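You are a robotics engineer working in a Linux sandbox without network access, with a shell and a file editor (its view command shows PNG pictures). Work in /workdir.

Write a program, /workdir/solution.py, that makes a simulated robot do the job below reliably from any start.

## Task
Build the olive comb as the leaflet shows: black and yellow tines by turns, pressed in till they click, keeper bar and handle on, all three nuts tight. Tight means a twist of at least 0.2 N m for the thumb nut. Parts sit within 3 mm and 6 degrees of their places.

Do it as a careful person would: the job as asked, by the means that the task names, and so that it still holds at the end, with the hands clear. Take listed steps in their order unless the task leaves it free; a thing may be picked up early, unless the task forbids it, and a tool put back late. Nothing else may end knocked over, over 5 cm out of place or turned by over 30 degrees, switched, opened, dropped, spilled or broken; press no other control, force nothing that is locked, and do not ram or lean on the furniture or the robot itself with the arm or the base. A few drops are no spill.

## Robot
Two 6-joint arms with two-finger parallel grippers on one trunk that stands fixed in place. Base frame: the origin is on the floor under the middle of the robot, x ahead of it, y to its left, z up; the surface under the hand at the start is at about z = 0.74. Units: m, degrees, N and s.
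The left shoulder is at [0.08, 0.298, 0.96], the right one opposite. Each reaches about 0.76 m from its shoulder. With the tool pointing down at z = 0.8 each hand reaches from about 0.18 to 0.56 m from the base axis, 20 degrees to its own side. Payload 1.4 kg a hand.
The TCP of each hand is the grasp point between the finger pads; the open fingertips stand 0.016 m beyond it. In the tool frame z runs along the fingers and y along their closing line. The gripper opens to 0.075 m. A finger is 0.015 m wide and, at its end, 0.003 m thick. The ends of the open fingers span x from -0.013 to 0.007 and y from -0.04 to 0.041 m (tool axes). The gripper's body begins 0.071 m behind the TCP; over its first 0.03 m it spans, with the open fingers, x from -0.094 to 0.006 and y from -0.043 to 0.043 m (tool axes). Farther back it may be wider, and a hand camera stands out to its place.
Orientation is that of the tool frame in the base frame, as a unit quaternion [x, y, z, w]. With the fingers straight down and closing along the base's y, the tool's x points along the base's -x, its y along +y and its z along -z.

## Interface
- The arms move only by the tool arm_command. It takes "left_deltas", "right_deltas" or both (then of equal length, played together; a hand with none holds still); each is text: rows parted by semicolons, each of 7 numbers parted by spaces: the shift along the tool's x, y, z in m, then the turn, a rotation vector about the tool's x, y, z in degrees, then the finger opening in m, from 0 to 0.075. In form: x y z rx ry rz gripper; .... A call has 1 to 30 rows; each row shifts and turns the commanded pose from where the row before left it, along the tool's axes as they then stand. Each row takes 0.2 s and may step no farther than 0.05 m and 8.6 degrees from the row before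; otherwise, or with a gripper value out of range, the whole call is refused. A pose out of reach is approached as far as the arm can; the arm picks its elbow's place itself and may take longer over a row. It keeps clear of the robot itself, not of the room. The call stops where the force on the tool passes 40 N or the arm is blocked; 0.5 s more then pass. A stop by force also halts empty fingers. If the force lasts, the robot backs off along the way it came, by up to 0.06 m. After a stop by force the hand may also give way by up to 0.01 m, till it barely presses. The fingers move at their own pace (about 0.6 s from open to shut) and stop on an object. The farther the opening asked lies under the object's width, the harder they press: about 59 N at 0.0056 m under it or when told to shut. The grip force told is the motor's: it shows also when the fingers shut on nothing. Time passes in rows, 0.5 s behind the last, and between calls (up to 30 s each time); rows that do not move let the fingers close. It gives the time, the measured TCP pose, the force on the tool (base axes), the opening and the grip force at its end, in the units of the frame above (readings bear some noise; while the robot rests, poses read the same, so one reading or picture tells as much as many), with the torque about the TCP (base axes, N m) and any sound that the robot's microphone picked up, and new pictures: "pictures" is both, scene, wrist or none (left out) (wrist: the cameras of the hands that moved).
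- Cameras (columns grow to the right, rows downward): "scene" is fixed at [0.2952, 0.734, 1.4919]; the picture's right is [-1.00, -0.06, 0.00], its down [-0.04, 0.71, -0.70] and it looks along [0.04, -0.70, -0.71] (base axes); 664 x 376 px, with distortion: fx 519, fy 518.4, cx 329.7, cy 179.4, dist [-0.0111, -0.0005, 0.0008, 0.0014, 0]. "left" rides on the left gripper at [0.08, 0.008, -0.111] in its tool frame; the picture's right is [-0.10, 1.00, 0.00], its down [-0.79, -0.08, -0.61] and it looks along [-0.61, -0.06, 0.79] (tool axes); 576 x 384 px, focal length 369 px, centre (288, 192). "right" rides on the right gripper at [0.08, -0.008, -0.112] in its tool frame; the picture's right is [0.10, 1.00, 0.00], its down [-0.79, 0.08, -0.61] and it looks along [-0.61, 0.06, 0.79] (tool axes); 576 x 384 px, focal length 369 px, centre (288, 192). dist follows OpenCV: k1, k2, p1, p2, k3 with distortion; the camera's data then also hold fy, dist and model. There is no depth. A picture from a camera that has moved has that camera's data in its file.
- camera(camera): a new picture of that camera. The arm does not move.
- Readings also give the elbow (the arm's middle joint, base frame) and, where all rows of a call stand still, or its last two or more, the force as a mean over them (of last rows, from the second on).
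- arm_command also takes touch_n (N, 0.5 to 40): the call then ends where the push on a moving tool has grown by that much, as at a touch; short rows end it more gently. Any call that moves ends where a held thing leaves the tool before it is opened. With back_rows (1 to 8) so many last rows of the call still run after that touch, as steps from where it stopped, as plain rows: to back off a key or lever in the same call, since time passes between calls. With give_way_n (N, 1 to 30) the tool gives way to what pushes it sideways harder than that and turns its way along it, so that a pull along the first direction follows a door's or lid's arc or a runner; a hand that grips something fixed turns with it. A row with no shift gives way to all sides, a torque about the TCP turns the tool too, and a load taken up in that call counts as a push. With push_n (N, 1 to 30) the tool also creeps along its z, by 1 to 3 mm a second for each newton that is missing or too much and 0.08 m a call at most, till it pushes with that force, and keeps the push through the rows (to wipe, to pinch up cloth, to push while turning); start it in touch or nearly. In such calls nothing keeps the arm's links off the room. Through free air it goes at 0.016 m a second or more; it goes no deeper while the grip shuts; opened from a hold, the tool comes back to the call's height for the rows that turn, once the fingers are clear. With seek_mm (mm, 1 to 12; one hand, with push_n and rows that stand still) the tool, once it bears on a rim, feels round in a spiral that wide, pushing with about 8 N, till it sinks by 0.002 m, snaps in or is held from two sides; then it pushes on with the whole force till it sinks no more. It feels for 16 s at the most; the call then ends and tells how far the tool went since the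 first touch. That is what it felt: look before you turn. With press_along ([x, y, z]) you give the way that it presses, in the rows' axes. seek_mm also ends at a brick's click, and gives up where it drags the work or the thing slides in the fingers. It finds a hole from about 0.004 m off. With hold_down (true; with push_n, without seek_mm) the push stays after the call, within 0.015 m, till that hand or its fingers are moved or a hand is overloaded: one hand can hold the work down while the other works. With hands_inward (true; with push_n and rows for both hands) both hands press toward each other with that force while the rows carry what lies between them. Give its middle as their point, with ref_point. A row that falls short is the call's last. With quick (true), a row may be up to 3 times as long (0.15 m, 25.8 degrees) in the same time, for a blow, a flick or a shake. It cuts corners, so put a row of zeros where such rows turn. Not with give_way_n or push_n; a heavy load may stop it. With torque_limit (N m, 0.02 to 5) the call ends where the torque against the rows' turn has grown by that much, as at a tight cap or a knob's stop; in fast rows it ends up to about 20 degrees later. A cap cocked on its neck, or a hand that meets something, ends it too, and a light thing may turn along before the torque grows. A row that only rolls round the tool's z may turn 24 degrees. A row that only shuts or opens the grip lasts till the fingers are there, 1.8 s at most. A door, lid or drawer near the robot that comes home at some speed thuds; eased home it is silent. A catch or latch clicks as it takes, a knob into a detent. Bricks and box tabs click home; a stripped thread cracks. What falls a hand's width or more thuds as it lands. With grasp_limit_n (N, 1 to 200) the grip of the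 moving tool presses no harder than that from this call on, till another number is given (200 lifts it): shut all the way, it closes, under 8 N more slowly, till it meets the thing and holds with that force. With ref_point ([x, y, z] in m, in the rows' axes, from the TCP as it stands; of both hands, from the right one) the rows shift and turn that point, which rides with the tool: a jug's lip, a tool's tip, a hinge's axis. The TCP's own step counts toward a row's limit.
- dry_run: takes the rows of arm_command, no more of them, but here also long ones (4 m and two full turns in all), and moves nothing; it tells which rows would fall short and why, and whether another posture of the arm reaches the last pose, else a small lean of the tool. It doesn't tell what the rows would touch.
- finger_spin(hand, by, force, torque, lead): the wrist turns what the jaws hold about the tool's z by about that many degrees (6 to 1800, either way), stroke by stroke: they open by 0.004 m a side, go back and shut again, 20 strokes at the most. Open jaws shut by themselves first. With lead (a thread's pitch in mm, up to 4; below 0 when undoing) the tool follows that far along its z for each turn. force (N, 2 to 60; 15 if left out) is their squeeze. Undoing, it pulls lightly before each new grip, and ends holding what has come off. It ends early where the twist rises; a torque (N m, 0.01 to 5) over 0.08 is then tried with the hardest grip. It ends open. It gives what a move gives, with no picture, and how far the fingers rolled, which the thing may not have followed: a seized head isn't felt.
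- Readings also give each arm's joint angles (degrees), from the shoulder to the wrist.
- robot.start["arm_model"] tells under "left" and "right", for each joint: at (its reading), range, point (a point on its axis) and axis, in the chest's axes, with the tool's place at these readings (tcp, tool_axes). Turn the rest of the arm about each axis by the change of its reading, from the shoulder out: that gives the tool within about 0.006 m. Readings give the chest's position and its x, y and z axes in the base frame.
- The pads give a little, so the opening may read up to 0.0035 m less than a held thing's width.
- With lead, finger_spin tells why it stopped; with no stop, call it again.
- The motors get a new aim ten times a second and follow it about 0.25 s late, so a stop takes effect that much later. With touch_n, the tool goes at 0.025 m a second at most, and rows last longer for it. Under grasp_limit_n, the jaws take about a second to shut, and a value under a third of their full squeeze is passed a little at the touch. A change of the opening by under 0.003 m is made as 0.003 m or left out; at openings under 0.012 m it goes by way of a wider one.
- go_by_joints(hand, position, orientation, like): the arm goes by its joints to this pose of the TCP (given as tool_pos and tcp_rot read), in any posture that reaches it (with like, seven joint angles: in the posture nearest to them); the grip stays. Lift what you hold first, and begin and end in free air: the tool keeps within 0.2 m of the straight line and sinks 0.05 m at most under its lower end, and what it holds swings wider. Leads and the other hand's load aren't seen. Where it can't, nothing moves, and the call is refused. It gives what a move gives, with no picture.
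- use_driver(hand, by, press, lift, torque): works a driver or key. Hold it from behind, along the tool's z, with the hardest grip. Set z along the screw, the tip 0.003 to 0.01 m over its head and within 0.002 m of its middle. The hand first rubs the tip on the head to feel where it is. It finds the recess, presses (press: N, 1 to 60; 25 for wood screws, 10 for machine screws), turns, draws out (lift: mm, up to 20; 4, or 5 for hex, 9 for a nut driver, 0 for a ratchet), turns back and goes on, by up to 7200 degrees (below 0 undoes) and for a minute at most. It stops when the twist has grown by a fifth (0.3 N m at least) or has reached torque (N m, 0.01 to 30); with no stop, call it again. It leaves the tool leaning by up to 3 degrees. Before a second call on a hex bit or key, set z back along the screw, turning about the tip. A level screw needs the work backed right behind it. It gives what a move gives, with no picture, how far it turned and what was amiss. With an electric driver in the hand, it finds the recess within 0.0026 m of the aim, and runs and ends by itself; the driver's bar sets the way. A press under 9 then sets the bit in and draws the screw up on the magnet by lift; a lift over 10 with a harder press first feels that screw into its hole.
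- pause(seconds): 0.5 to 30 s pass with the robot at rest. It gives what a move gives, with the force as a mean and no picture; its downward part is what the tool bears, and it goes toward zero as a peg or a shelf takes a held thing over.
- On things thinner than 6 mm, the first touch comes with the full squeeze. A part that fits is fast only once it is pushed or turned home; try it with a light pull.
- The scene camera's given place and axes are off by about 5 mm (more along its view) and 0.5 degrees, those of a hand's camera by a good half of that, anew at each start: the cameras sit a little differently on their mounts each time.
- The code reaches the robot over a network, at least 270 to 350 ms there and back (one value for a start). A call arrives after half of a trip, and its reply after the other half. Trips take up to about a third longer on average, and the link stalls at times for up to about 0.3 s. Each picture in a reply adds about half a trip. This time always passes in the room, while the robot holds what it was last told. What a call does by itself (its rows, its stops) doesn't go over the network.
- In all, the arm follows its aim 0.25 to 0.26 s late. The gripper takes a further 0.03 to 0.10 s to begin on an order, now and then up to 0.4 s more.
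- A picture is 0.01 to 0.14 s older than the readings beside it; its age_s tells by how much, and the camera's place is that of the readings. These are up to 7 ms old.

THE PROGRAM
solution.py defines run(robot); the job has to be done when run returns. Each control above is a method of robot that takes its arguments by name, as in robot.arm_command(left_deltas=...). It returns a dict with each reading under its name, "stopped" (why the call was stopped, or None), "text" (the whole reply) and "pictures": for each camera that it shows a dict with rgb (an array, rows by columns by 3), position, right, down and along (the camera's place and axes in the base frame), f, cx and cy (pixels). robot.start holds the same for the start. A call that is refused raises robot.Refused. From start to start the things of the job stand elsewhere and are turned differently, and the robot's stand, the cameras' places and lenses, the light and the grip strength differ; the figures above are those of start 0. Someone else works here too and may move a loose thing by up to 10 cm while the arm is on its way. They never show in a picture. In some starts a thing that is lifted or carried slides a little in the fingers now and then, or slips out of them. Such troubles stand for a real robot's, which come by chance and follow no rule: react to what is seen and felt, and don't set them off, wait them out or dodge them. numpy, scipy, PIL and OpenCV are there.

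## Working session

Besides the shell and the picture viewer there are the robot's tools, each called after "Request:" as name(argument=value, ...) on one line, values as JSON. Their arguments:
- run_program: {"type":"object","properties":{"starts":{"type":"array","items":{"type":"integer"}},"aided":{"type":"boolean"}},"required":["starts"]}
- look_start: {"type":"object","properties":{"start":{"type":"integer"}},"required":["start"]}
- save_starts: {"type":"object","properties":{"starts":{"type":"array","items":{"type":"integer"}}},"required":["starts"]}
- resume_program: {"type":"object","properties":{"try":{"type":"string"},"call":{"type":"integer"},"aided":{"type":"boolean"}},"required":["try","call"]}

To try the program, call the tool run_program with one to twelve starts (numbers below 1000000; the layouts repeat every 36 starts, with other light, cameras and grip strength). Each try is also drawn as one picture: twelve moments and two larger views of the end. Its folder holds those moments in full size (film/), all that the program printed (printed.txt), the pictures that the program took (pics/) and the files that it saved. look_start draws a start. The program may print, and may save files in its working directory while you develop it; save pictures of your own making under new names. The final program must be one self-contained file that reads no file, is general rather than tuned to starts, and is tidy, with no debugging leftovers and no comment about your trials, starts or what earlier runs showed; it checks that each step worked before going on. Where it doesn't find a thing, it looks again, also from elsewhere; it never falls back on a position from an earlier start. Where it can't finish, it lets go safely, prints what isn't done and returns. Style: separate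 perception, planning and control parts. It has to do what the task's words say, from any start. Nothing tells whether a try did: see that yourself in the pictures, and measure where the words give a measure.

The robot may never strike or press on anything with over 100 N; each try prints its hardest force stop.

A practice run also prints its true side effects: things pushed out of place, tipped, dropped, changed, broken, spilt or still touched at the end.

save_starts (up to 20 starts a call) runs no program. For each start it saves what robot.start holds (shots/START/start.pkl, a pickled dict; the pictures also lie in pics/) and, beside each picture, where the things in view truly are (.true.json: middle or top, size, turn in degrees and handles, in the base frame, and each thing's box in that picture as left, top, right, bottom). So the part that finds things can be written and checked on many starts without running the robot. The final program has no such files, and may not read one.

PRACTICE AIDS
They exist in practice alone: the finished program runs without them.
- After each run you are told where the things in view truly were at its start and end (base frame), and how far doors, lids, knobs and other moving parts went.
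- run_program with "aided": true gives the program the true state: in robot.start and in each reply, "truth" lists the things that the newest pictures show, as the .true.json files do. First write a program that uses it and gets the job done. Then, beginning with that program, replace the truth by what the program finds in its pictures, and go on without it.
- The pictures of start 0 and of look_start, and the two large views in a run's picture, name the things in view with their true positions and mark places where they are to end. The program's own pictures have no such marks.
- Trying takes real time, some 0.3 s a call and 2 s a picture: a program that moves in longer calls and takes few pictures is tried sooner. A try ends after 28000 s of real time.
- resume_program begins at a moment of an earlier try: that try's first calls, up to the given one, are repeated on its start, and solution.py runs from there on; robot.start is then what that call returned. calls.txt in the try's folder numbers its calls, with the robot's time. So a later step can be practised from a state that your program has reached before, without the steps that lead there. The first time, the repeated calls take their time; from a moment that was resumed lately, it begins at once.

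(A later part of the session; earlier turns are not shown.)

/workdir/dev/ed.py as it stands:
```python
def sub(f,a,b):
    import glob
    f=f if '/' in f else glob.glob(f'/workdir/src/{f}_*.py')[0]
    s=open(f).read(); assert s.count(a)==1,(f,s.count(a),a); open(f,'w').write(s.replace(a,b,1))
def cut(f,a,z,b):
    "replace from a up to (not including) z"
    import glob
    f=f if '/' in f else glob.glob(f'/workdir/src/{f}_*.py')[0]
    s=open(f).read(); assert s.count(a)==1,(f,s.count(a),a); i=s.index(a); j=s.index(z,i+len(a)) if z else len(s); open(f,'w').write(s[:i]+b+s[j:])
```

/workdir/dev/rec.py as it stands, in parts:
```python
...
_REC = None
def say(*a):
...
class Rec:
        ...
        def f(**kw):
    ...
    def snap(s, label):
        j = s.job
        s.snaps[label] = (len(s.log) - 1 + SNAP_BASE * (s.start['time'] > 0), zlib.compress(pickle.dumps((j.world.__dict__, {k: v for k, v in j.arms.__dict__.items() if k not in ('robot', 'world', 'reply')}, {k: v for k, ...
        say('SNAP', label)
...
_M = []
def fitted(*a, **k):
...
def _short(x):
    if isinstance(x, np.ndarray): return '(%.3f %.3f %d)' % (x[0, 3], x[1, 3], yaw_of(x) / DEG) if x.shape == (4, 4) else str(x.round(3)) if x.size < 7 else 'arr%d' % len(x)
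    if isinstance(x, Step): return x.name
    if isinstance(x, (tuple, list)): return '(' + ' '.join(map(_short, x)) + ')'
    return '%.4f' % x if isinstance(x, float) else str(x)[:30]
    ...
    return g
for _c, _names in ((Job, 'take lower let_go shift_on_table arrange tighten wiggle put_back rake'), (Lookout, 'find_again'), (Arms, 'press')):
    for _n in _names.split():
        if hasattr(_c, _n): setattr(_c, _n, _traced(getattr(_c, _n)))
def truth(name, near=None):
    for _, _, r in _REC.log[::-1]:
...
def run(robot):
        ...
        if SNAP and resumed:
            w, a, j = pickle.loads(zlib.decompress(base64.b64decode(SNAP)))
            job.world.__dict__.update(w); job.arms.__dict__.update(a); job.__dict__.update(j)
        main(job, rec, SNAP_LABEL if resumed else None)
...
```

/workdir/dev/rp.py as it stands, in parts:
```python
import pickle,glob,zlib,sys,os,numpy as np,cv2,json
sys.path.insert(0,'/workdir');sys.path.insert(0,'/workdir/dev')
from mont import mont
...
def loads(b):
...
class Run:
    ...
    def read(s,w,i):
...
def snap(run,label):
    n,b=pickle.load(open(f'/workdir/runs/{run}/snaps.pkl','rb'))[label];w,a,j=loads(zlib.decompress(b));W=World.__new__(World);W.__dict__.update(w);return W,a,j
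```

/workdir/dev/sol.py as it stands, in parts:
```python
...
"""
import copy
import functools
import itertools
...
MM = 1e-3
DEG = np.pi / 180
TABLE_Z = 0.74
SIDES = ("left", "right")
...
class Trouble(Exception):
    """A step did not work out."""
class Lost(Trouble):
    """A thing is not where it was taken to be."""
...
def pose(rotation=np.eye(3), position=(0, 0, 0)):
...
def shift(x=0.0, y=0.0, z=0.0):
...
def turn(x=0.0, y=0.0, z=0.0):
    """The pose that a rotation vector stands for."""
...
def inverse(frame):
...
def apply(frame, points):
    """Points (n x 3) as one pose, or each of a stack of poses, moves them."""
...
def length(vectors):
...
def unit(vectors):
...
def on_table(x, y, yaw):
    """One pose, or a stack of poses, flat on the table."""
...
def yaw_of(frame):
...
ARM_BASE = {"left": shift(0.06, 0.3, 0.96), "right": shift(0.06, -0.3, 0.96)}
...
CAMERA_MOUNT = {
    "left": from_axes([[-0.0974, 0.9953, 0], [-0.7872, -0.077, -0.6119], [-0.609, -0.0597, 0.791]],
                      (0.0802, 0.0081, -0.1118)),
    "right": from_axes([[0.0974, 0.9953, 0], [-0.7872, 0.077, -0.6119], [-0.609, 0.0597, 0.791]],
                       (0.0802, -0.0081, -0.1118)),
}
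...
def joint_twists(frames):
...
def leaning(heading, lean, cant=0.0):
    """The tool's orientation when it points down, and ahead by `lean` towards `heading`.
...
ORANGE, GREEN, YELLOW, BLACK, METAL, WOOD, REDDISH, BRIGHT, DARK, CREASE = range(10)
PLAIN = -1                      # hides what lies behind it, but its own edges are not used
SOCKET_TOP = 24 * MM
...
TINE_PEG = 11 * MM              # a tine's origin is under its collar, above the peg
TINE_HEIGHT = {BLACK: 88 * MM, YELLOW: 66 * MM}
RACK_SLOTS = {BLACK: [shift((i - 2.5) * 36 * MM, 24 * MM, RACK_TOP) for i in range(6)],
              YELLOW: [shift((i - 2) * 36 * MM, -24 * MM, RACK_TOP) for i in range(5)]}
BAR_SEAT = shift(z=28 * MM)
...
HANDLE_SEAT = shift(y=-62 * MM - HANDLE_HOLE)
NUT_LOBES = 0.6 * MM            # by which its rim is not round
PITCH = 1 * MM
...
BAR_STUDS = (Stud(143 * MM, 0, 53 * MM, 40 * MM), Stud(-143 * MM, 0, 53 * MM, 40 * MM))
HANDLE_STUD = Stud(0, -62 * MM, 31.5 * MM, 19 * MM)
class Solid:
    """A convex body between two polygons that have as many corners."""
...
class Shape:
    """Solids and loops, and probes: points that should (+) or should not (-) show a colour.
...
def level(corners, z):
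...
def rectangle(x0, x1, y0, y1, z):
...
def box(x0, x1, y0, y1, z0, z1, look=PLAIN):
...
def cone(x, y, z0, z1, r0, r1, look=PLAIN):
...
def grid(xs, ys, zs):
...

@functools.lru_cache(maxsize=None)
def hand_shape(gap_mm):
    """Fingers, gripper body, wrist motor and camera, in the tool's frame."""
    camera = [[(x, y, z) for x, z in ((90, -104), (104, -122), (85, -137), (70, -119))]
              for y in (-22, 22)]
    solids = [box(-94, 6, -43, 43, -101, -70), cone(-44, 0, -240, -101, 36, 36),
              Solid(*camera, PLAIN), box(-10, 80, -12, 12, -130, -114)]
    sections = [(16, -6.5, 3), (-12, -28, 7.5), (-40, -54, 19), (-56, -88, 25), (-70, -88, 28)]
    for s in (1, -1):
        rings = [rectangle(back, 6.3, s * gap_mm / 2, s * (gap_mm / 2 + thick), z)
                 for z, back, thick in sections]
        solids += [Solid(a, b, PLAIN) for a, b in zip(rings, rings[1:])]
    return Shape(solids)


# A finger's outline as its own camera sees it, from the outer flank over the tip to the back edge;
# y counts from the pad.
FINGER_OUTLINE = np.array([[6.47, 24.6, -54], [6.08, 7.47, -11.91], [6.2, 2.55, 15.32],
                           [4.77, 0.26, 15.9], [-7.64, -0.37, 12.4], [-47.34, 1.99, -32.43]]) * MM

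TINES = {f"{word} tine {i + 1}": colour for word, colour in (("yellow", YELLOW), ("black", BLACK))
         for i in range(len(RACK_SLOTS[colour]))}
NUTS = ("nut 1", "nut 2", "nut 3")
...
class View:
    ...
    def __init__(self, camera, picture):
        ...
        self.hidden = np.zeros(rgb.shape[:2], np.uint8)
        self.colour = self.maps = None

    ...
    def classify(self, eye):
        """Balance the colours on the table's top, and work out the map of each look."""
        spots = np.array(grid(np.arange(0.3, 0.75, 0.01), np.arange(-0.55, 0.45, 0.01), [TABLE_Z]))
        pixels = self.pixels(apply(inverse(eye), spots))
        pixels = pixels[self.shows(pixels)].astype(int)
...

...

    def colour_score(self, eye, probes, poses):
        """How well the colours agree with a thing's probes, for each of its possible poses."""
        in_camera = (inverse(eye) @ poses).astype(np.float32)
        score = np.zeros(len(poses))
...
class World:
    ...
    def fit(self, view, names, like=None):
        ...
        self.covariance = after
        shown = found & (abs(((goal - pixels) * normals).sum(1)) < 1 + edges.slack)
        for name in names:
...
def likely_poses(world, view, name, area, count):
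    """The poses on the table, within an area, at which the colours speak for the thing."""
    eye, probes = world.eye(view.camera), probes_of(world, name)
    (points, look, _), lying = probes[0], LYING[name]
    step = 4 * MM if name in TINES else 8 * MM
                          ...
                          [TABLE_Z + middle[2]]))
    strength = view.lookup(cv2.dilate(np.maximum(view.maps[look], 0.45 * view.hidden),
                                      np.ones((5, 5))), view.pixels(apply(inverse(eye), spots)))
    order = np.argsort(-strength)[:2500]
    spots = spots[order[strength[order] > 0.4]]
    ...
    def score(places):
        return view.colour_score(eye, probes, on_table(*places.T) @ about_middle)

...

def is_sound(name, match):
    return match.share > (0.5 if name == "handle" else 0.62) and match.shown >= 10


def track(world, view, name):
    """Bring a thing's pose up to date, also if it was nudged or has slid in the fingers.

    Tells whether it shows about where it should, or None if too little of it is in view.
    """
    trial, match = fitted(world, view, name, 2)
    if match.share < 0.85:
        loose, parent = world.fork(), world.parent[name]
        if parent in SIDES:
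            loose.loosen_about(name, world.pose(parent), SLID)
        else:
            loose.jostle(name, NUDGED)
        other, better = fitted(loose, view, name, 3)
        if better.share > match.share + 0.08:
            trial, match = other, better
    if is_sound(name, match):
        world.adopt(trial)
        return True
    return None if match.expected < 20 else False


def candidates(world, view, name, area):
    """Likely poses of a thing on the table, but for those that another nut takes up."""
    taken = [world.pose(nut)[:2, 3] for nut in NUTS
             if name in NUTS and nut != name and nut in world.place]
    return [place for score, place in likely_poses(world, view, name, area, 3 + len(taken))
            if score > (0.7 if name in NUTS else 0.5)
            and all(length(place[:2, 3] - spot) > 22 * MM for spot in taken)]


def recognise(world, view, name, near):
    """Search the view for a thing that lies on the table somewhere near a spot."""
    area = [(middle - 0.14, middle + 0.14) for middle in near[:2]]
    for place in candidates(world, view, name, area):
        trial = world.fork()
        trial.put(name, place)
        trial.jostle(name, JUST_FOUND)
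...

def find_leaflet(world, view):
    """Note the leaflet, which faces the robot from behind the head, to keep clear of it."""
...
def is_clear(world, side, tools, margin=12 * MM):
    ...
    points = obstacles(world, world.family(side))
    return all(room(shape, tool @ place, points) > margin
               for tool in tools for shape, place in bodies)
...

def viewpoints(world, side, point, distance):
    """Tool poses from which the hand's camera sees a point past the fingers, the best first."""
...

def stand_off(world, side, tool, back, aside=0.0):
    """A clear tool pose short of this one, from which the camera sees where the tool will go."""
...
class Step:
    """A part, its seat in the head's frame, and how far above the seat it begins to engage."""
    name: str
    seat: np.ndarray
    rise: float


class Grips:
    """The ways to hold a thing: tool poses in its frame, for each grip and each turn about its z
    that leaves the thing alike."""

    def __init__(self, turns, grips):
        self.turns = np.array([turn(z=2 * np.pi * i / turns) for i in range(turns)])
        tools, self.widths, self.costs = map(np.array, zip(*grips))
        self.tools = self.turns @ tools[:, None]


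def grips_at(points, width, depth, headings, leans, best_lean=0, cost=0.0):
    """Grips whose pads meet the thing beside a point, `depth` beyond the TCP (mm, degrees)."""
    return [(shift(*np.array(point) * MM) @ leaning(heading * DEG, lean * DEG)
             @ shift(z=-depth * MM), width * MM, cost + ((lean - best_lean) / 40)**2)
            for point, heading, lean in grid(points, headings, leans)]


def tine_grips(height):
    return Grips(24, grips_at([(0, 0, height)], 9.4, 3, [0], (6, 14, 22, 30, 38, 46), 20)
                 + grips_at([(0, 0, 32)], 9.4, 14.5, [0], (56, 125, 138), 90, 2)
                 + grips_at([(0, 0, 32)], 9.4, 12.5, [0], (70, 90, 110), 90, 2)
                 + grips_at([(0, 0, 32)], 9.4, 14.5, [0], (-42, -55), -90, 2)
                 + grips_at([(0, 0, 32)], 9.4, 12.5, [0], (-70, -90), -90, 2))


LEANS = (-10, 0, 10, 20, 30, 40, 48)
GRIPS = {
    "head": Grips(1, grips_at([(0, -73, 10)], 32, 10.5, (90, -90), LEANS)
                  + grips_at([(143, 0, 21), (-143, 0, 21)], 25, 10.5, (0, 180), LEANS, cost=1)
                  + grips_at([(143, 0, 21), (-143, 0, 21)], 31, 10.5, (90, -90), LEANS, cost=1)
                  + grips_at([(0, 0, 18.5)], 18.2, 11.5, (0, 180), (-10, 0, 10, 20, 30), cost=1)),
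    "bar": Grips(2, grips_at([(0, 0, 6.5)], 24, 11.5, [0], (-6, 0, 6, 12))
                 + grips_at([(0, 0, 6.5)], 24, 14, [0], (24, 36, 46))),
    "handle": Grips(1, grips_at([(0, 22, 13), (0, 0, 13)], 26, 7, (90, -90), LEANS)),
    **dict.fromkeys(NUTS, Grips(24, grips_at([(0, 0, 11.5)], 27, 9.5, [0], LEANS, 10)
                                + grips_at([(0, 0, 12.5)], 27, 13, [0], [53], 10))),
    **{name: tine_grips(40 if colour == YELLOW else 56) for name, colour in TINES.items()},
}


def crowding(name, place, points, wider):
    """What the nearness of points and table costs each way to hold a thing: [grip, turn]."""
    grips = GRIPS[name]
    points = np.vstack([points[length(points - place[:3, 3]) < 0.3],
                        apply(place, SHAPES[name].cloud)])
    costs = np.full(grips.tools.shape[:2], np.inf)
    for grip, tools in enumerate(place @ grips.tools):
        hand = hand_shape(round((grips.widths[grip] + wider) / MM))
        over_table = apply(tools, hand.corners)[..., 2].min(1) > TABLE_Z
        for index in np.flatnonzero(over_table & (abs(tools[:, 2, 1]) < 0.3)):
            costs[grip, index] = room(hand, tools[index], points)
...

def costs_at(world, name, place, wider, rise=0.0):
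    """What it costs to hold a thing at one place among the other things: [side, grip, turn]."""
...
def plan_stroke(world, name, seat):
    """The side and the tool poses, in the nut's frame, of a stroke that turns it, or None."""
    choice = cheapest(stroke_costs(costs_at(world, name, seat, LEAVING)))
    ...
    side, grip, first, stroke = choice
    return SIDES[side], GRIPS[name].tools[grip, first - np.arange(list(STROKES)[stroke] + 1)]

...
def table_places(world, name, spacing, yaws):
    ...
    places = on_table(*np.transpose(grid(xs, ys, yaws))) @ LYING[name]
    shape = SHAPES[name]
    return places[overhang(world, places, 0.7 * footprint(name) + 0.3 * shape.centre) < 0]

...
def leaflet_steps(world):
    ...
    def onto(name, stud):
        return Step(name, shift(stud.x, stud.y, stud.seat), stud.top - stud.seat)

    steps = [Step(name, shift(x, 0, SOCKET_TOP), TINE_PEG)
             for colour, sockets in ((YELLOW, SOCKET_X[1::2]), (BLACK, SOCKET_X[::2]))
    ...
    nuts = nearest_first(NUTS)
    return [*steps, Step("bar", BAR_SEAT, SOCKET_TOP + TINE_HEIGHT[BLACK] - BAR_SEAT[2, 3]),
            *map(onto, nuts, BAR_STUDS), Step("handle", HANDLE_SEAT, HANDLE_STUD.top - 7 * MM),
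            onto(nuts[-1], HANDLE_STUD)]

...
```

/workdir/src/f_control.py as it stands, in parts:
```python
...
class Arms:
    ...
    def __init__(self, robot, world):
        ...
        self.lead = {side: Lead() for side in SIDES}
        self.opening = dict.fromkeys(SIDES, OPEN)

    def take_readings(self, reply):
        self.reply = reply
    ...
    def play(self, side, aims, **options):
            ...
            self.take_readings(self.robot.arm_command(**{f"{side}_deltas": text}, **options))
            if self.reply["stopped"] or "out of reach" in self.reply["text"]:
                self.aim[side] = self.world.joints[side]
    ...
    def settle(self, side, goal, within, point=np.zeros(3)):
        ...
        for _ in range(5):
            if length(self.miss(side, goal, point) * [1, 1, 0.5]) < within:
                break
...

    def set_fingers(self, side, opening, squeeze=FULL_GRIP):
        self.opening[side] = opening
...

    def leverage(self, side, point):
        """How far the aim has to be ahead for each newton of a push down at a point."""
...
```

View /workdir/runs/012_start16/film.png

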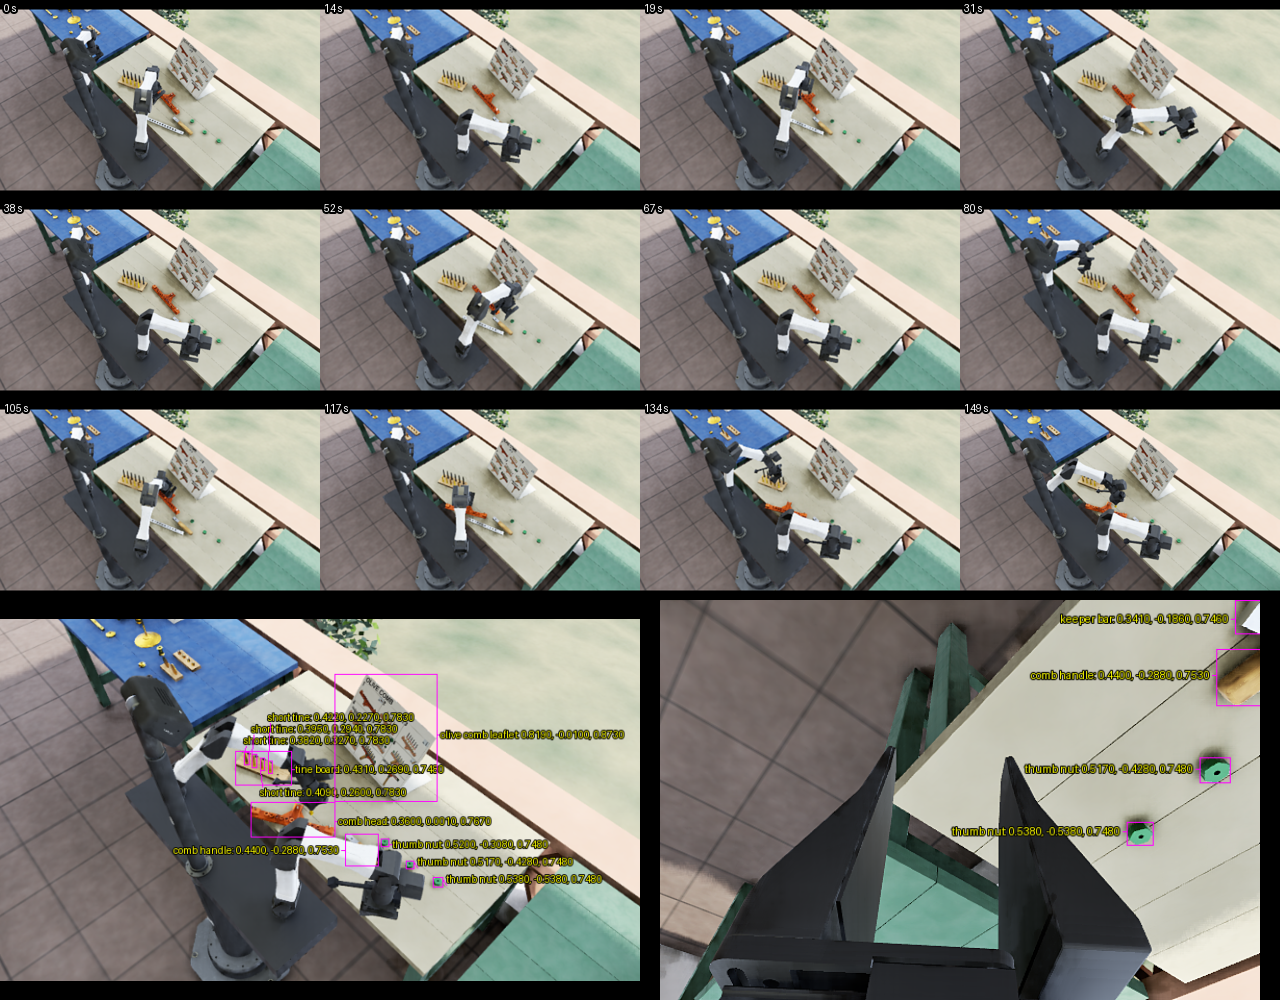

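```bash
cd /workdir/dev && cat ed.py && cat > /tmp/e1.py <<'E'
import sys; sys.path.insert(0,'/workdir/dev')
from ed import *
# shapes
cut('b','@functools.lru_cache(maxsize=None)\ndef hand_shape','# A finger\'s outline','''@functools.lru_cache(maxsize=None)
def hand_shape(gap_mm, stroke_mm=0):
    """Fingers, gripper body, wrist motor and camera, in the tool's frame.

    With a stroke, the fingers fill all the room that they pass through as they open by that much.
    """
    camera = [[(x, y, z) for x, z in ((89, -105), (102, -122), (85, -136), (71, -118))]
              for y in (-20, 20)]
    solids = [box(-94, 6, -43, 43, -101, -70), cone(-44, 0, -240, -101, 36, 36),
              Solid(*camera, PLAIN), box(-10, 80, -12, 12, -130, -114)]
    sections = [(16, -6.5, 3), (-12, -28, 7.5), (-40, -54, 19), (-56, -88, 25), (-70, -88, 28)]
    for s in (1, -1):
        rings = [rectangle(back, 6.3, s * gap_mm / 2, s * ((gap_mm + stroke_mm) / 2 + thick), z)
                 for z, back, thick in sections]
        solids += [Solid(a, b, PLAIN) for a, b in itertools.pairwise(rings)]
    return Shape(solids)


''')
# perception
sub('c','        self.colour = self.maps = None','        self.eye = self.colour = self.maps = None')
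sub('c','''and work out the map of each look."""
''','''and work out the map of each look."""
        self.eye = eye
''')
sub('c','def colour_score(self, eye, probes, poses):','def colour_score(self, probes, poses):')
sub('c','in_camera = (inverse(eye) @ poses)','in_camera = (inverse(self.eye) @ poses)')
sub('c','< 1 + edges.slack)','< 1.4 + edges.slack)')
sub('c','''    eye, probes = world.eye(view.camera), probes_of(world, name)
''','''    probes = probes_of(world, name)
''')
sub('c','''    strength = view.lookup(cv2.dilate(np.maximum(view.maps[look], 0.45 * view.hidden),
                                      np.ones((5, 5))), view.pixels(apply(inverse(eye), spots)))
''','''    widened = cv2.dilate(np.maximum(view.maps[look], 0.45 * view.hidden), np.ones((5, 5)))
    strength = view.lookup(widened, view.pixels(apply(inverse(view.eye), spots)))
''')
sub('c','view.colour_score(eye, probes,','view.colour_score(probes,')
cut('c','def is_sound','def find_leaflet','''def is_sound(name, match):
    return match.share > 0.6 and match.shown >= (10 if name in (*NUTS, *TINES) else 30)


def displacement(name, before, after):
    """How far a thing's corners have moved between two poses, at most."""
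    return length(apply(after - before, SHAPES[name].corners)).max()


def track(world, view, name):
    """Bring a thing's pose up to date, also if it was nudged or has slid in the fingers.

    Tells whether it shows about where it should, or None if the view leaves that open.
    """
    trial, match = fitted(world, view, name, 2)
    if match.share < 0.85:
        loose, parent = world.fork(), world.parent[name]
        if parent in SIDES:
            loose.loosen_about(name, world.pose(parent), SLID)
        else:
            loose.jostle(name, NUDGED)
        other, better = fitted(loose, view, name, 3)
        if better.share > match.share + 0.08:
            trial, match = other, better
    if is_sound(name, match):
        world.adopt(trial)
        return True
    return False if match.expected >= 20 and match.share < 0.3 else None


def height_over_seat(world, view, name, seat):
    """How far above its seat on the head a part shows, or None if it does not show there."""
    loose = world.fork()
    loose.put(name, seat, SEATED + spread(0, 4, 0 if name in NUTS else 1, 0), "head")
    trial, match = fitted(loose, view, name, 3)
    heights = apply(trial.place[name] - seat, SHAPES[name].corners)[:, 2]
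    return heights.max() if is_sound(name, match) else None


def candidates(world, views, name, area):
    """Likely poses of a thing on the table, the best first, but for those of the other nuts."""
    taken = [world.pose(nut)[:2, 3] for nut in NUTS
             if name in NUTS and nut != name and nut in world.place]
    found = [item for view in views
             for item in likely_poses(world, view, name, area, 3 + len(taken))]
    return [place for score, place in sorted(found, key=lambda item: -item[0])
            if score > (0.7 if name in NUTS else 0.5)
            and all(length(place[:2, 3] - spot) > 22 * MM for spot in taken)]


def recognise(world, view, name, near):
    """Search the view for a thing that lies on the table somewhere near a spot."""
    fits = []
    for place in candidates(world, [view], name, [(x - 0.14, x + 0.14) for x in near[:2]]):
        trial = world.fork()
        trial.put(name, place)
        trial.jostle(name, JUST_FOUND)
        trial, match = fitted(trial, view, name, 3)
        if is_sound(name, match):
            fits.append((match.shown / (match.expected + 10) - length(place[:3, 3] - near), trial))
    if fits:
        world.adopt(max(fits, key=lambda item: item[0])[1])
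    return bool(fits)


''')
# planning
cut('d','def viewpoints','def stand_off','''def viewpoint(world, side, point, distance, roll=0.0):
    """A tool pose from which the hand's camera sees a point past the fingers, or None."""
    for farther, lean in itertools.product((0, 0.05, 0.1, 0.16, 0.24), (0, 12, -12, 24, 36, -24)):
        sight = CAMERA_MOUNT[side] @ shift(*(unit(np.array([0, -0.3, 1])) * (distance + farther)))
        tool = (shift(*point) @ leaning(bearing(side, point) + roll, lean * DEG)
                @ shift(*-sight[:3, 3]))
        if (tool[2, 3] > TRAVEL_Z + 20 * MM and in_reach(world, side, tool, 20 * MM)
                and is_clear(world, side, [tool], 30 * MM)):
            return raised(world, side, tool, TRAVEL_Z)
    return None


''')
sub('d','room(shape, tool @ place, points) > margin','room(shape, tool @ place, points, margin) >= margin')
cut('e','class Grips:','def grips_at','''class Grips:
    """The ways to hold a thing: tool poses in its frame, for each grip and each turn about its z
    that leaves the thing alike."""

    def __init__(self, shape, turns, grips):
        grips = [(tool, width, *rest) for tool, width, *rest in grips
                 if room(hand_shape(round((width + LEAVING) / MM)), tool, shape.cloud) > 2 * MM]
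        self.turns = np.array([turn(z=2 * np.pi * i / turns) for i in range(turns)])
        tools, self.widths, self.costs, self.for_fitting = map(np.array, zip(*grips))
        self.tools = self.turns @ tools[:, None]


''')
cut('e','def grips_at','def costs_at','''def grips_at(points, width, depth, headings, leans, best_lean=0, cost=0.0):
    """Grips whose pads meet the thing beside a point, `depth` beyond the TCP (mm, degrees).

    Those that lean much serve only to fetch a thing from afar, and not to fit it.
    """
    return [(shift(*np.array(point) * MM) @ leaning(heading * DEG, lean * DEG)
             @ shift(z=-depth * MM), width * MM, cost + ((lean - best_lean) / 40)**2,
             lean - best_lean < 25)
            for point, heading, lean in grid(points, headings, leans)]


def tine_grips(height):
    """Grips for a tine that stands, and for one that has fallen."""
    fallen = [(0, 0, 32)]
    return (grips_at([(0, 0, height)], 9.4, 3, [0], (6, 14, 22, 30, 38, 46), 22)
            + grips_at(fallen, 9.4, 14.5, [0], (56, 125, 138), 90, 2)
            + grips_at(fallen, 9.4, 12.5, [0], (70, 90, 110), 90, 2)
            + grips_at(fallen, 9.4, 14.5, [0], (-42, -55), -60, 3)
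            + grips_at(fallen, 9.4, 12.5, [0], (-70, -90), -90, 2))


LEANS = (-10, 0, 10, 20, 30, 40, 48)
BLOCKS = [(143, 0, 21), (-143, 0, 21)]
GRIPS = {name: Grips(SHAPES[name], turns, grips) for name, turns, grips in [
    ("head", 1, grips_at([(0, -73, 10)], 32, 10.5, (90, -90), LEANS)
     + grips_at([(0, -80, 12.5)], 32, 13, [90], [53], cost=1)
     + grips_at(BLOCKS, 25, 10.5, (0, 180), LEANS, cost=2)
     + grips_at(BLOCKS, 31, 10.5, (90, -90), LEANS, cost=2)
     + grips_at([(0, 0, 18.5)], 18.2, 11.5, (0, 180), (-10, 0, 10, 20, 30))),
    ("bar", 2, grips_at([(0, 0, 6.5)], 24, 11.5, [0], (-6, 0, 6, 12))
     + grips_at([(0, 0, 6.5)], 24, 14, [0], (24, 36, 46))),
    ("handle", 1, grips_at([(0, 22, 13), (0, 0, 13)], 26, 7, (90, -90), LEANS, 6)),
    *[(name, 24, grips_at([(0, 0, 11.5)], 27, 9.5, [0], LEANS, 10)
       + grips_at([(0, 0, 12.5)], 27, 13, [0], [53], 10)) for name in NUTS],
    *[(name, 24, tine_grips(40 if colour == YELLOW else 56)) for name, colour in TINES.items()]]}


def crowding(name, place, points, wider):
    """What the nearness of points and table costs each way to hold a thing: [grip, turn]."""
    grips = GRIPS[name]
    points = points[length(points - place[:3, 3]) < 0.35]
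    clear = np.zeros(grips.tools.shape[:2])
    for grip, tools in enumerate(place @ grips.tools):
        hand = hand_shape(round(grips.widths[grip] / MM), round(wider / MM))
        over_table = apply(tools, hand.corners)[..., 2].min(1) > TABLE_Z
        for index in np.flatnonzero(over_table & (abs(tools[:, 2, 1]) < 0.3)):
            clear[grip, index] = room(hand, tools[index], points)
    return np.where(clear > 2 * MM, 3 * ramp(clear, 10 * MM, 0)**2, np.inf)


def hold_costs(world, name, places, crowded, rise=0.0):
    """What it costs to hold a thing at these places and above them: [place, side, grip, turn]."""
    grips = GRIPS[name]
    costs = np.full((len(places), len(SIDES), *crowded.shape), np.inf, np.float32)
    free = np.isfinite(crowded) & (grips.for_fitting[:, None] | (rise == 0))
    tools = places[:, None] @ grips.tools[free]
    own = (crowded + grips.costs[:, None] / 2)[free]
    for index, side in enumerate(SIDES):
        costs[:, index, free] = own + np.max([effort(world, side, shift(z=z) @ tools)
                                              for z in {0.0, rise}], 0)
    return costs


''')
sub('e','0.7 * footprint(name) + 0.3 * shape.centre','0.9 * footprint(name)')
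sub('e','''    shape = SHAPES[name]
    return places[overhang''','''    return places[overhang''')
# control
cut('f','    def leverage','\Z','') if 0 else None
s=open('/workdir/src/f_control.py').read()
s=s[:s.index('    def leverage')]+'''    def leverage(self, side, joints, point):
        """How far the aim has to be ahead for each newton of a push down at a point."""
        twists, down = joint_twists(self.world.arm_frames(side, joints)), np.array([0, 0, -1.0])
        return twists.T @ np.r_[down, np.cross(point, down)] / STIFFNESS

    def press(self, side, point, force):
        """Push straight down at a point and ease off again."""
        ahead = force * self.leverage(side, self.world.joints[side], point)
        shares = (0.15, 0.3, 0.45, 0.6, 0.75, 0.9, 1, 1, 1, 0.75, 0.5, 0.25, 0.1, 0)
        self.play(side, [self.aim[side] + share * ahead for share in shares])

    def bear_down(self, side, tools, point, forces, **options):
        """Go through tool poses, and push down at a point with a force for each of them."""
        path = self.world.joints_for(side, np.array(tools))[0]
        aims = self.lead[side].aims(self.world.joints[side], path)
        return self.play(side, [aim + force * self.leverage(side, joints, point)
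                                for aim, joints, force in zip(aims, path, forces)], **options)

    def twist(self, side):
        """The torque (N m) with which the hand twists what it holds, clockwise from above."""
        return self.reply[f"{side}_ft_torque"][2]
'''
open('/workdir/src/f_control.py','w').write(s)
sub('f','''        self.opening = dict.fromkeys(SIDES, OPEN)
''','''        self.opening = dict.fromkeys(SIDES, OPEN)
        self.clicks = 0
''')
sub('f','''            if self.reply["stopped"] or''','''            self.clicks += any(sound in self.reply["text"] for sound in ("snap", "click"))
            if self.reply["stopped"] or''')
sub('f','* [1, 1, 0.5]) < within','* [1, 1, 0.4]) < within')
E
python /tmp/e1.py
cat > ../src/g_job.py <<'E'


# =============================================================================================
# Job: looking for things
# =============================================================================================

SEARCH_SPOTS = np.array(level([(0.3, -0.28), (0.5, -0.45), (0.5, -0.12), (0.3, 0.28), (0.5, 0.4),
                               (0.5, 0.12), (0.3, 0), (0.68, -0.25), (0.3, -0.55)], TABLE_Z))


class Lookout:
    """Moves the cameras to find things."""

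    def __init__(self, world, arms):
        self.world, self.arms = world, arms

    def survey(self):
        """Find all things, and what the cameras and the arms' readings are off by."""
        world, arms = self.world, self.arms
        for side in SIDES:
            over_table = shift(0.35, ARM_BASE[side][1, 3], 0.97) @ leaning(0, 0)
            arms.travel(side, over_table, alone=False)
            world.mount[side] = fit_mount(side, [(arms.view(side), world.gap[side])])
            arms.park(side)
        for name in ("head", "bar", "handle", "rack", *NUTS):
            world.put(name, np.eye(4))
        for colour, slots in RACK_SLOTS.items():
            for tine, slot in zip((t for t in TINES if TINES[t] == colour), slots):
                world.put(tine, slot, spread(0.2, 0.1, 0.5, 0), "rack")
        scene = arms.view("scene")
        world.put("head", [*candidates(world, [scene], "head", WORK_AREA), on_table(0.4, 0, 0)][0])
        find_leaflet(world, scene)
        self.find("head", [scene], "right")
        self.calibrate("right", "head", (50, -50))
        views = [scene] + [self.view_of(spot, 0.45) for spot in SEARCH_SPOTS[:3]]
        for name in (*NUTS, "handle", "bar"):
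            self.find(name, views, "right")
        self.find("rack", [scene, self.view_of(SEARCH_SPOTS[3], 0.45)], "left")
        self.calibrate("left", "rack", (50, -50))
        self.calibrate("left", "head", (0, -50))
        spots = np.vstack([footprint(name, world.pose(name)) for name in world.things()])[:, :2]
        world.table = (spots.min(0), spots.max(0))

    def calibrate(self, side, name, rolls):
        """Look at a thing from several sides, which shows what the arm's readings are off by."""
        for roll in rolls:
            spot = self.world.pose(name)[:3, 3]
            view = self.view_of(spot, 0.3, side, roll * DEG)
            if view and not track(self.world, view, name):
                recognise(self.world, view, name, spot)

    def view_of(self, point, distance, side=None, roll=0.0):
        """A view of a point from a hand's camera, or None."""
        side = side or next(filter(self.world.held, SIDES), nearer_side(point))
        tool = viewpoint(self.world, side, point, distance, roll)
        if tool is None:
            return None
        self.arms.travel(side, tool)
        return self.arms.view(side)

    def searching_views(self, first):
        yield first
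        for side in itertools.filterfalse(self.world.held, SIDES):
            self.arms.park(side)
        yield [self.arms.view("scene")]
        for spot in SEARCH_SPOTS:
            yield [self.view_of(spot, 0.4, roll=25 * DEG)]

    def find(self, name, first, side=None):
        """Search for a thing in some first views and then all over, and make sure from near."""
        for views in self.searching_views(first):
            for place in candidates(self.world, filter(None, views), name, WORK_AREA)[:2]:
                near = self.view_of(place[:3, 3], 0.32, side)
                if near and recognise(self.world, near, name, place[:3, 3]):
                    return
        raise Lost(name)

    def find_again(self, name, side=None):
        spot = self.world.pose(name)[:3, 3]
        view = self.view_of(spot, 0.38, side)
        if not (view and recognise(self.world, view, name, spot)):
            self.find(name, [view], side)

    def glance(self, side, name):
        """Look at a thing, and at what the hand holds, from where the hand is.

        Tells whether the thing showed well.
        """
        view = self.arms.view(side)
        if self.world.held(side):
            track(self.world, view, self.world.held(side))
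        before = self.world.pose(name)
        seen = track(self.world, view, name)
        if seen is False or displacement(name, before, self.world.pose(name)) > 14 * MM:
            raise Lost(name)
        return seen

    def make_sure(self, side, name):
        """Glance at a thing; if that leaves doubt, look at it from a better place."""
        before = self.world.pose(name)
        if not self.glance(side, name):
            self.find_again(name, side)
            if displacement(name, before, self.world.pose(name)) > 14 * MM:
                raise Lost(name)

    def sits(self, side, step):
        """Whether a part shows on its seat."""
        world = self.world
        for roll in (0, 50 * DEG, -50 * DEG):
            view = self.view_of(world.pose(step.name)[:3, 3], 0.24, side, roll)
            if view and (track(world, view, "head")
                         or recognise(world, view, "head", world.pose("head")[:3, 3])):
                height = height_over_seat(world, view, step.name, step.seat)
                if height is not None and height < 3 * MM:
                    return True
        return False


# =============================================================================================
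# Job: handling things
# =============================================================================================

CARRY_Z = TABLE_Z + 15 * MM
HOVER = 5 * MM
FEELING = [shift(radius * MM * np.cos(2.4 * i), radius * MM * np.sin(2.4 * i))
           for i, radius in enumerate([0, 0, 0, *np.linspace(0.8, 2.8, 13)])]


class Hands:
    """Takes things, one at a time, and puts them where they should go."""

    def __init__(self, world, arms, lookout):
        self.world, self.arms, self.lookout = world, arms, lookout
        self.side, self.grip, self.origin = "left", None, None

    @property
    def load(self):
        return self.world.held(self.side)

    def reach_for(self, side, name, hold, opening, back):
        """Bring the open fingers round a thing, guided by the hand's camera."""
        world, arms, base = self.world, self.arms, self.world.parent[name] or name
        least = TABLE_Z if length(arms.miss(side, world.pose(name))) < 50 * MM else TRAVEL_Z
        arms.travel(side, stand_off(world, side, world.pose(name) @ hold, back), least)
        self.lookout.make_sure(side, base)
        self.side, arms.opening[side] = side, opening
        arms.travel(side, world.pose(name) @ hold, TABLE_Z)
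        if base != "head":
            self.lookout.glance(side, base)
        if length(arms.miss(side, world.pose(name) @ hold) * [1, 1, 0.7]) > 7 * MM:
            raise Lost(base)
        arms.settle(side, world.pose(name) @ hold, 1.2 * MM)

    def take(self, name, choice):
        """Grip a thing as planned."""
        world, arms, grips = self.world, self.arms, GRIPS[name]
        side, grip, turned = SIDES[choice[0]], choice[1], grips.turns[choice[2]]
        hold, width, base = grips.tools[grip, 0], grips.widths[grip], world.parent[name] or name
        self.reach_for(side, name, turned @ hold, width + TAKING, 70 * MM)
        arms.set_fingers(side, 0)
        world.jostle(base, TOUCHED)
        if abs(world.gap[side] - width + MM) > 3 * MM:
            arms.set_fingers(side, width + TAKING)
            raise Lost(base)
        self.grip, self.origin = grip, (world.parent[name], world.place[name])
        world.put(name, world.pose(name) @ turned)
        world.clasp(name, side, hold, GRIPPED)

    def best_turn(self, place, rise):
        """Of the turns that leave the load alike, the one that suits the hand at a place."""
        costs = costs_at(self.world, self.load, place, LEAVING, rise)
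        choice = cheapest(costs[SIDES.index(self.side), self.grip])
        if not choice:
            raise Trouble(f"the place of the {self.load} is out of reach")
        return GRIPS[self.load].turns[choice]

    def set_down(self, place):
        """Lay the load on the table."""
        tool = place @ self.best_turn(place, 0.0) @ inverse(self.world.place[self.load])
        self.arms.travel(self.side, shift(z=HOVER) @ tool, CARRY_Z)
        self.arms.glide(self.side, shift(z=-MM) @ tool, 6 * MM, free=False)
        self.let_go(None, place)

    def insert(self, base, seat, rise, enough):
        """Let the load down onto its seat on another thing, feeling round till it sinks enough."""
        world, arms, side, name = self.world, self.arms, self.side, self.load
        seat = seat @ self.best_turn(world.pose(base) @ seat, rise)

        def tool(height):
            return shift(z=height) @ world.pose(base) @ seat @ inverse(world.place[name])

        for count, aside in enumerate(FEELING):
            if count % 4 == 0:
                offsets = (25 * MM, 45 * MM) if name == "bar" else (55 * MM, 0)
                arms.travel(side, stand_off(world, side, tool(rise + HOVER), *offsets), CARRY_Z)
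                self.lookout.make_sure(side, base)
                arms.travel(side, tool(rise + HOVER), CARRY_Z)
                arms.settle(side, tool(rise + HOVER), 2 * MM, world.place[name][:3, 3])
            self.lookout.glance(side, base)
            arms.settle(side, aside @ tool(rise + HOVER), 0.8 * MM, world.place[name][:3, 3])
            for height in [*np.arange(rise - 10 * MM, 8 * MM, -22 * MM), -MM]:
                arms.glide(side, aside @ tool(height), 6 * MM, free=False)
                above = arms.miss(side, tool(0))[2]
                if above > height + 5 * MM:
                    break
            if above < enough:
                return
            world.jostle(base, TOUCHED / 2)
            arms.glide(side, aside @ tool(rise + HOVER))
        raise Trouble(f"the {name} does not go onto its seat")

    def let_go(self, base, place):
        """Open the fingers, and note where the load now is."""
        world, name = self.world, self.load
        world.put(name, place, SEATED if base else np.zeros(6), base)
        world.jostle(base or name, TOUCHED if base else NUDGED)
        self.arms.set_fingers(self.side, GRIPS[name].widths[self.grip] + LEAVING)

    def put_back(self):
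        base, place = self.origin
        if base:
            self.insert(base, place, TINE_PEG, 5 * MM)
            self.let_go(base, place)
        else:
            self.set_down(place)

    def move(self, name, place):
        """Take a thing to another place on the table."""
        choice = plan_grip(self.world, name, place)
        if not choice:
            raise Trouble(f"the {name} cannot be moved")
        self.take(name, choice)
        self.set_down(place)
        self.lookout.find_again(name, self.side)


# =============================================================================================
# Job: turning a nut
# =============================================================================================

THREAD = 6.5 * MM       # a nut rests on its stud this far above its seat, till it is turned
SNUG, TIGHT = 0.15, 0.34
HOLD_DOWN = 15          # keeps the comb from turning along on the table


class NutRunner:
    """Runs a nut down its stud, stroke by stroke, and tightens it."""

    def __init__(self, hands, step):
        self.world, self.arms, self.hands, self.step = hands.world, hands.arms, hands, step
        self.side = self.hold = self.span = None

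    @property
    def nut(self):
        return self.world.pose(self.step.name)

    @property
    def height(self):
        return self.world.place[self.step.name][2, 3] - self.step.seat[2, 3]

    def tools(self, angles):
        return [self.nut @ turn(z=-angle) @ self.hold for angle in angles]

    def bear(self, angles, forces, **options):
        return self.arms.bear_down(self.side, self.tools(angles), self.nut[:3, 3],
                                   np.broadcast_to(forces, len(angles)), **options)

    def aim(self):
        plan = plan_stroke(self.world, self.step.name, self.world.pose("head") @ self.step.seat)
        if not plan:
            raise Trouble(f"the {self.step.name} cannot be turned where it is")
        self.side, self.hold, self.span = plan
        self.hands.reach_for(self.side, self.step.name, self.hold, NUT_WIDTH + LEAVING, 55 * MM)

    def stroke(self, firm):
        """Grip the nut and turn it. Returns the angle at which it became snug, or None."""
        world, arms, name = self.world, self.arms, self.step.name
        arms.set_fingers(self.side, 0, FULL_GRIP if firm else 15)
        if abs(world.gap[self.side] - NUT_WIDTH + MM) > 3 * MM:
            arms.set_fingers(self.side, NUT_WIDTH + LEAVING)
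            raise Lost("head")
        if firm:
            self.bear([0] * 3, np.linspace(5, HOLD_DOWN, 3))
        angles = np.arange(self.span, DEG, -15 * DEG)[::-1]
        free = self.bear(angles, HOLD_DOWN * firm, torque_limit=SNUG)
        angle = -yaw_of(inverse(self.nut) @ world.pose(self.side) @ inverse(self.hold))
        sunk = min(PITCH * angle / (2 * np.pi), self.height)
        world.place[name] = shift(z=-sunk) @ world.place[name]
        world.loosen_about("head", self.nut, TOUCHED if free else spread(1.5, 0, 0, 5))
        if firm and free:
            self.bear([self.span] * 2, [HOLD_DOWN / 2, 0])
        return None if free else angle

    def wring(self, angle):
        """Turn the snug nut on, little by little. Tells whether it came to bear enough twist."""
        self.bear([angle] * 3, np.linspace(5, HOLD_DOWN, 3))
        twists = [0, 0]
        while np.mean(twists[-2:]) < TIGHT and len(twists) < 14 and angle < self.span:
            angle += 3 * DEG
            self.bear([angle], HOLD_DOWN)
            twists.append(self.arms.twist(self.side))
        self.bear([angle - 3 * DEG] * 3, np.linspace(HOLD_DOWN, 0, 3))
        return np.mean(twists[-2:]) >= TIGHT

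    def tighten(self):
        turned, strokes, snug_at = 0.0, 0, None
        while turned < 2 * np.pi * 2 * THREAD / PITCH:
            if strokes % 4 == 0 or snug_at is not None:
                self.aim()
            else:
                back = self.tools(np.arange(0, self.span - DEG, 15 * DEG)[::-1])
                self.arms.follow(self.side, self.world.joints_for(self.side, np.array(back))[0],
                                 quick=True)
            firm = self.height < 1.4 * PITCH or snug_at is not None
            snug_at = self.stroke(firm)
            tight = firm and snug_at is not None and self.wring(snug_at)
            self.arms.set_fingers(self.side, NUT_WIDTH + LEAVING)
            if tight:
                return
            turned, strokes = turned + self.span, strokes + 1
        raise Trouble(f"the {self.step.name} does not get tight")


# =============================================================================================
# Job: the steps
# =============================================================================================

TRIES = 8


class Job:
    def __init__(self, robot):
        self.world = World(robot.start["pictures"]["scene"])
        self.arms = Arms(robot, self.world)
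        self.lookout = Lookout(self.world, self.arms)
        self.hands = Hands(self.world, self.arms, self.lookout)
        self.steps = None
        self.arranged = False

    def build(self):
        self.lookout.survey()
        self.steps = leaflet_steps(self.world)
        while self.steps:
            self.persist(self.steps[0])
            self.steps.pop(0)

    def persist(self, step):
        """Do a step; after trouble, set right what can be set right and go on with it."""
        trouble = None
        self.arranged &= step.name != "handle"      # the head has crept while its nuts were turned
        for _ in range(TRIES):
            try:
                if isinstance(trouble, Lost):
                    self.lookout.find_again(trouble.name)
                elif trouble and self.hands.load:
                    self.hands.put_back()
                return self.do(step)
            except Trouble as new:
                trouble, self.arranged = new, False
        raise trouble

    def do(self, step):
        if not self.arranged and not self.hands.load:
            for name, place in plan_arrangement(self.world, self.steps):
                self.hands.move(name, place)
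            self.arranged = True
        if self.world.parent[step.name] != "head":
            self.fit(step)
        if step.name in NUTS:
            NutRunner(self.hands, step).tighten()
        if step.name not in TINES and not self.lookout.sits(self.hands.side, step):
            raise Trouble(f"the {step.name} does not sit on its seat")

    def fit(self, step):
        world, arms, hands, name = self.world, self.arms, self.hands, step.name
        if hands.load not in (None, name):
            hands.put_back()
        if not hands.load:
            choice = plan_grip(world, name, world.pose("head") @ step.seat, step.rise)
            if not choice:
                raise Trouble(f"the {name} or its seat is out of reach")
            hands.take(name, choice)
        clicks = arms.clicks
        hands.insert("head", step.seat, step.rise, step.enough)
        for force in (22, 29, 36) if name in TINES else ():
            if arms.clicks == clicks:
                arms.press(hands.side, world.pose(name)[:3, 3], force)
        if name in TINES and arms.clicks == clicks:
            raise Trouble(f"the {name} does not click")
        hands.let_go("head", shift(z=THREAD * (name in NUTS)) @ step.seat)

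    def withdraw(self):
        """Let go of what is still held, and take the hands clear."""
        with contextlib.suppress(Trouble):
            if self.hands.load:
                self.hands.put_back()
        for side in SIDES:
            with contextlib.suppress(Trouble):
                if self.world.held(side):
                    self.arms.touch_down(side)
                    self.hands.let_go(None, self.world.pose(self.hands.load))
                self.arms.park(side)


def run(robot):
    job = Job(robot)
    try:
        job.build()
    except (Trouble, robot.Refused) as trouble:
        undone = ", ".join(step.name for step in job.steps) if job.steps else "the whole comb"
        print(f"Stopped because {trouble}. Not done: {undone}.")
    job.withdraw()
E
cat > /tmp/e2.py <<'E'
import sys; sys.path.insert(0,'/workdir/dev')
from ed import *
sub('a','import copy\n','import contextlib\nimport copy\n')
sub('b','NUT_LOBES =','NUT_WIDTH = 27 * MM\nNUT_LOBES =')
sub('e','''    """A part, its seat in the head's frame, and how far above the seat it begins to engage."""
    name: str
    seat: np.ndarray
    rise: float
''','''    """A part and its seat in the head's frame."""
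    name: str
    seat: np.ndarray
    rise: float         # how far above the seat it begins to engage
    enough: float       # nearer to the seat than this, it has found its way
''')
sub('e','''    """The side and the tool poses, in the nut's frame, of a stroke that turns it, or None."""''','''    """The side, the first hold and the angle of a stroke that turns a nut, or None."""''')
sub('e','GRIPS[name].tools[grip, first - np.arange(list(STROKES)[stroke] + 1)]','GRIPS[name].tools[grip, first], list(STROKES)[stroke] * 15 * DEG')
sub('e','stud.top - stud.seat)','stud.top - stud.seat, 10 * MM)')
sub('e','SOCKET_TOP), TINE_PEG)','SOCKET_TOP), TINE_PEG, 6.5 * MM)')
sub('e','''    return [*steps, Step("bar", BAR_SEAT, SOCKET_TOP + TINE_HEIGHT[BLACK] - BAR_SEAT[2, 3]),
            *map(onto, nuts, BAR_STUDS), Step("handle", HANDLE_SEAT, HANDLE_STUD.top - 7 * MM),
            onto(nuts[-1], HANDLE_STUD)]''','''    bar = Step("bar", BAR_SEAT, SOCKET_TOP + TINE_HEIGHT[BLACK] - BAR_SEAT[2, 3], 4 * MM)
    handle = Step("handle", HANDLE_SEAT, HANDLE_STUD.top - 7 * MM, 4 * MM)
    return [*steps, bar, *map(onto, nuts, BAR_STUDS), handle, onto(nuts[-1], HANDLE_STUD)]''')
sub('f','''    def set_fingers''','''    def touch_down(self, side):
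        """Let the tool sink till it, or what it holds, meets something."""
        tool = self.world.pose(side)
        self.glide(side, shift(z=TABLE_Z + 22 * MM - tool[2, 3]) @ tool, free=False, touch_n=6)

    def set_fingers''')
s=open('rec.py').read()
s=s.replace("{k: v for k, v in j.__dict__.items() if k not in ('arms', 'world', 'lookout', 'hands')})","{k: v for k, v in j.__dict__.items() if k not in ('arms', 'world', 'lookout', 'hands')}, {k: v for k, v in j.hands.__dict__.items() if k not in ('arms', 'world', 'lookout')})")
s=s.replace("w, a, j = pickle","w, a, j, h = pickle").replace("job.__dict__.update(j)","job.__dict__.update(j); job.hands.__dict__.update(h)")
s=s.replace("((Job, 'take lower let_go shift_on_table arrange tighten wiggle put_back rake'), (Lookout, 'find_again'), (Arms, 'press'))","((Hands, 'take insert set_down let_go move put_back draw_near'), (NutRunner, 'wring'), (Lookout, 'find_again find sits'), (Arms, 'press twist'))")
s=s.replace("def truth(name","""_hos = height_over_seat
def height_over_seat(world, view, name, seat):
    _M.clear(); h = _hos(world, view, name, seat); say('  HEIGHT', name, h and float(h / MM), *_M, truth(name[:3], world.pose(name)[:3, 3])); return h
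_pa = plan_arrangement
def plan_arrangement(world, steps):
    t = _time.process_time(); m = _pa(world, steps); say('  PLAN', _short(m), 'cpu', _time.process_time() - t); return m
_do = Job.do
def _do2(self, step):
    try: return _do(self, step)
    except Trouble as t:
        say('TROUBLE', t, [f.name for f in traceback.extract_tb(t.__traceback__) if f.name != 'g'][2:]); _REC.snap('trouble%d' % (len(_REC.log) - 1)); raise
Job.do = _do2
def truth(name""")
s=s.replace("if isinstance(x, Step): return x.name","if isinstance(x, Step): return x.name\n    if isinstance(x, View): return 'v'")
open('rec.py','w').write(s)
s=open('rp.py').read().replace("w,a,j=loads(zlib.decompress(b))","w,a,j=loads(zlib.decompress(b))[:3]");open('rp.py','w').write(s)
E
python /tmp/e2.py
cat > x4.py <<'E'
_sd = Hands.set_down
def _sd2(self, place):
    if self.load == 'head':
        self.arms.glide(self.side, raised(self.world, self.side, shift(z=0.03) @ self.world.pose(self.side), 0)); self.arms.view(self.side); say('CARRIED', truth('head'))
    return _sd(self, place)
Hands.set_down = _sd2
def main(job, rec, label):
    w, a = job.world, job.arms
    if not label:
        job.lookout.survey(); job.steps = leaflet_steps(w); rec.snap('surveyed')
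    try:
        while job.steps:
            rec.snap(job.steps[0].name)
            job.persist(job.steps[0]); job.steps.pop(0)
        print('done')
    except Trouble as t: print('GAVE UP', t); say('GAVE UP', t)
    job.withdraw()
E
cd .. && python build.py x4 && cat dev/fake2.py dev/t_plan.py
```

```text
def sub(f,a,b):
    import glob
    f=f if '/' in f else glob.glob(f'/workdir/src/{f}_*.py')[0]
    s=open(f).read(); assert s.count(a)==1,(f,s.count(a),a); open(f,'w').write(s.replace(a,b,1))
def cut(f,a,z,b):
    "replace from a up to (not including) z"
    import glob
    f=f if '/' in f else glob.glob(f'/workdir/src/{f}_*.py')[0]
    s=open(f).read(); assert s.count(a)==1,(f,s.count(a),a); i=s.index(a); j=s.index(z,i+len(a)) if z else len(s); open(f,'w').write(s[:i]+b+s[j:])
# kinematic dry test with perception stubbed out
import sys,pickle,numpy as np,os,time
sys.path.insert(0,'/workdir');sys.path.insert(0,'/workdir/dev')
import t_plan
import solution as S
from scipy.spatial.transform import Rotation as R
i=int(sys.argv[1]);w0=t_plan.mk(i);os.chdir('/tmp')
class F:
    class Refused(Exception): pass
    def __init__(s,i):
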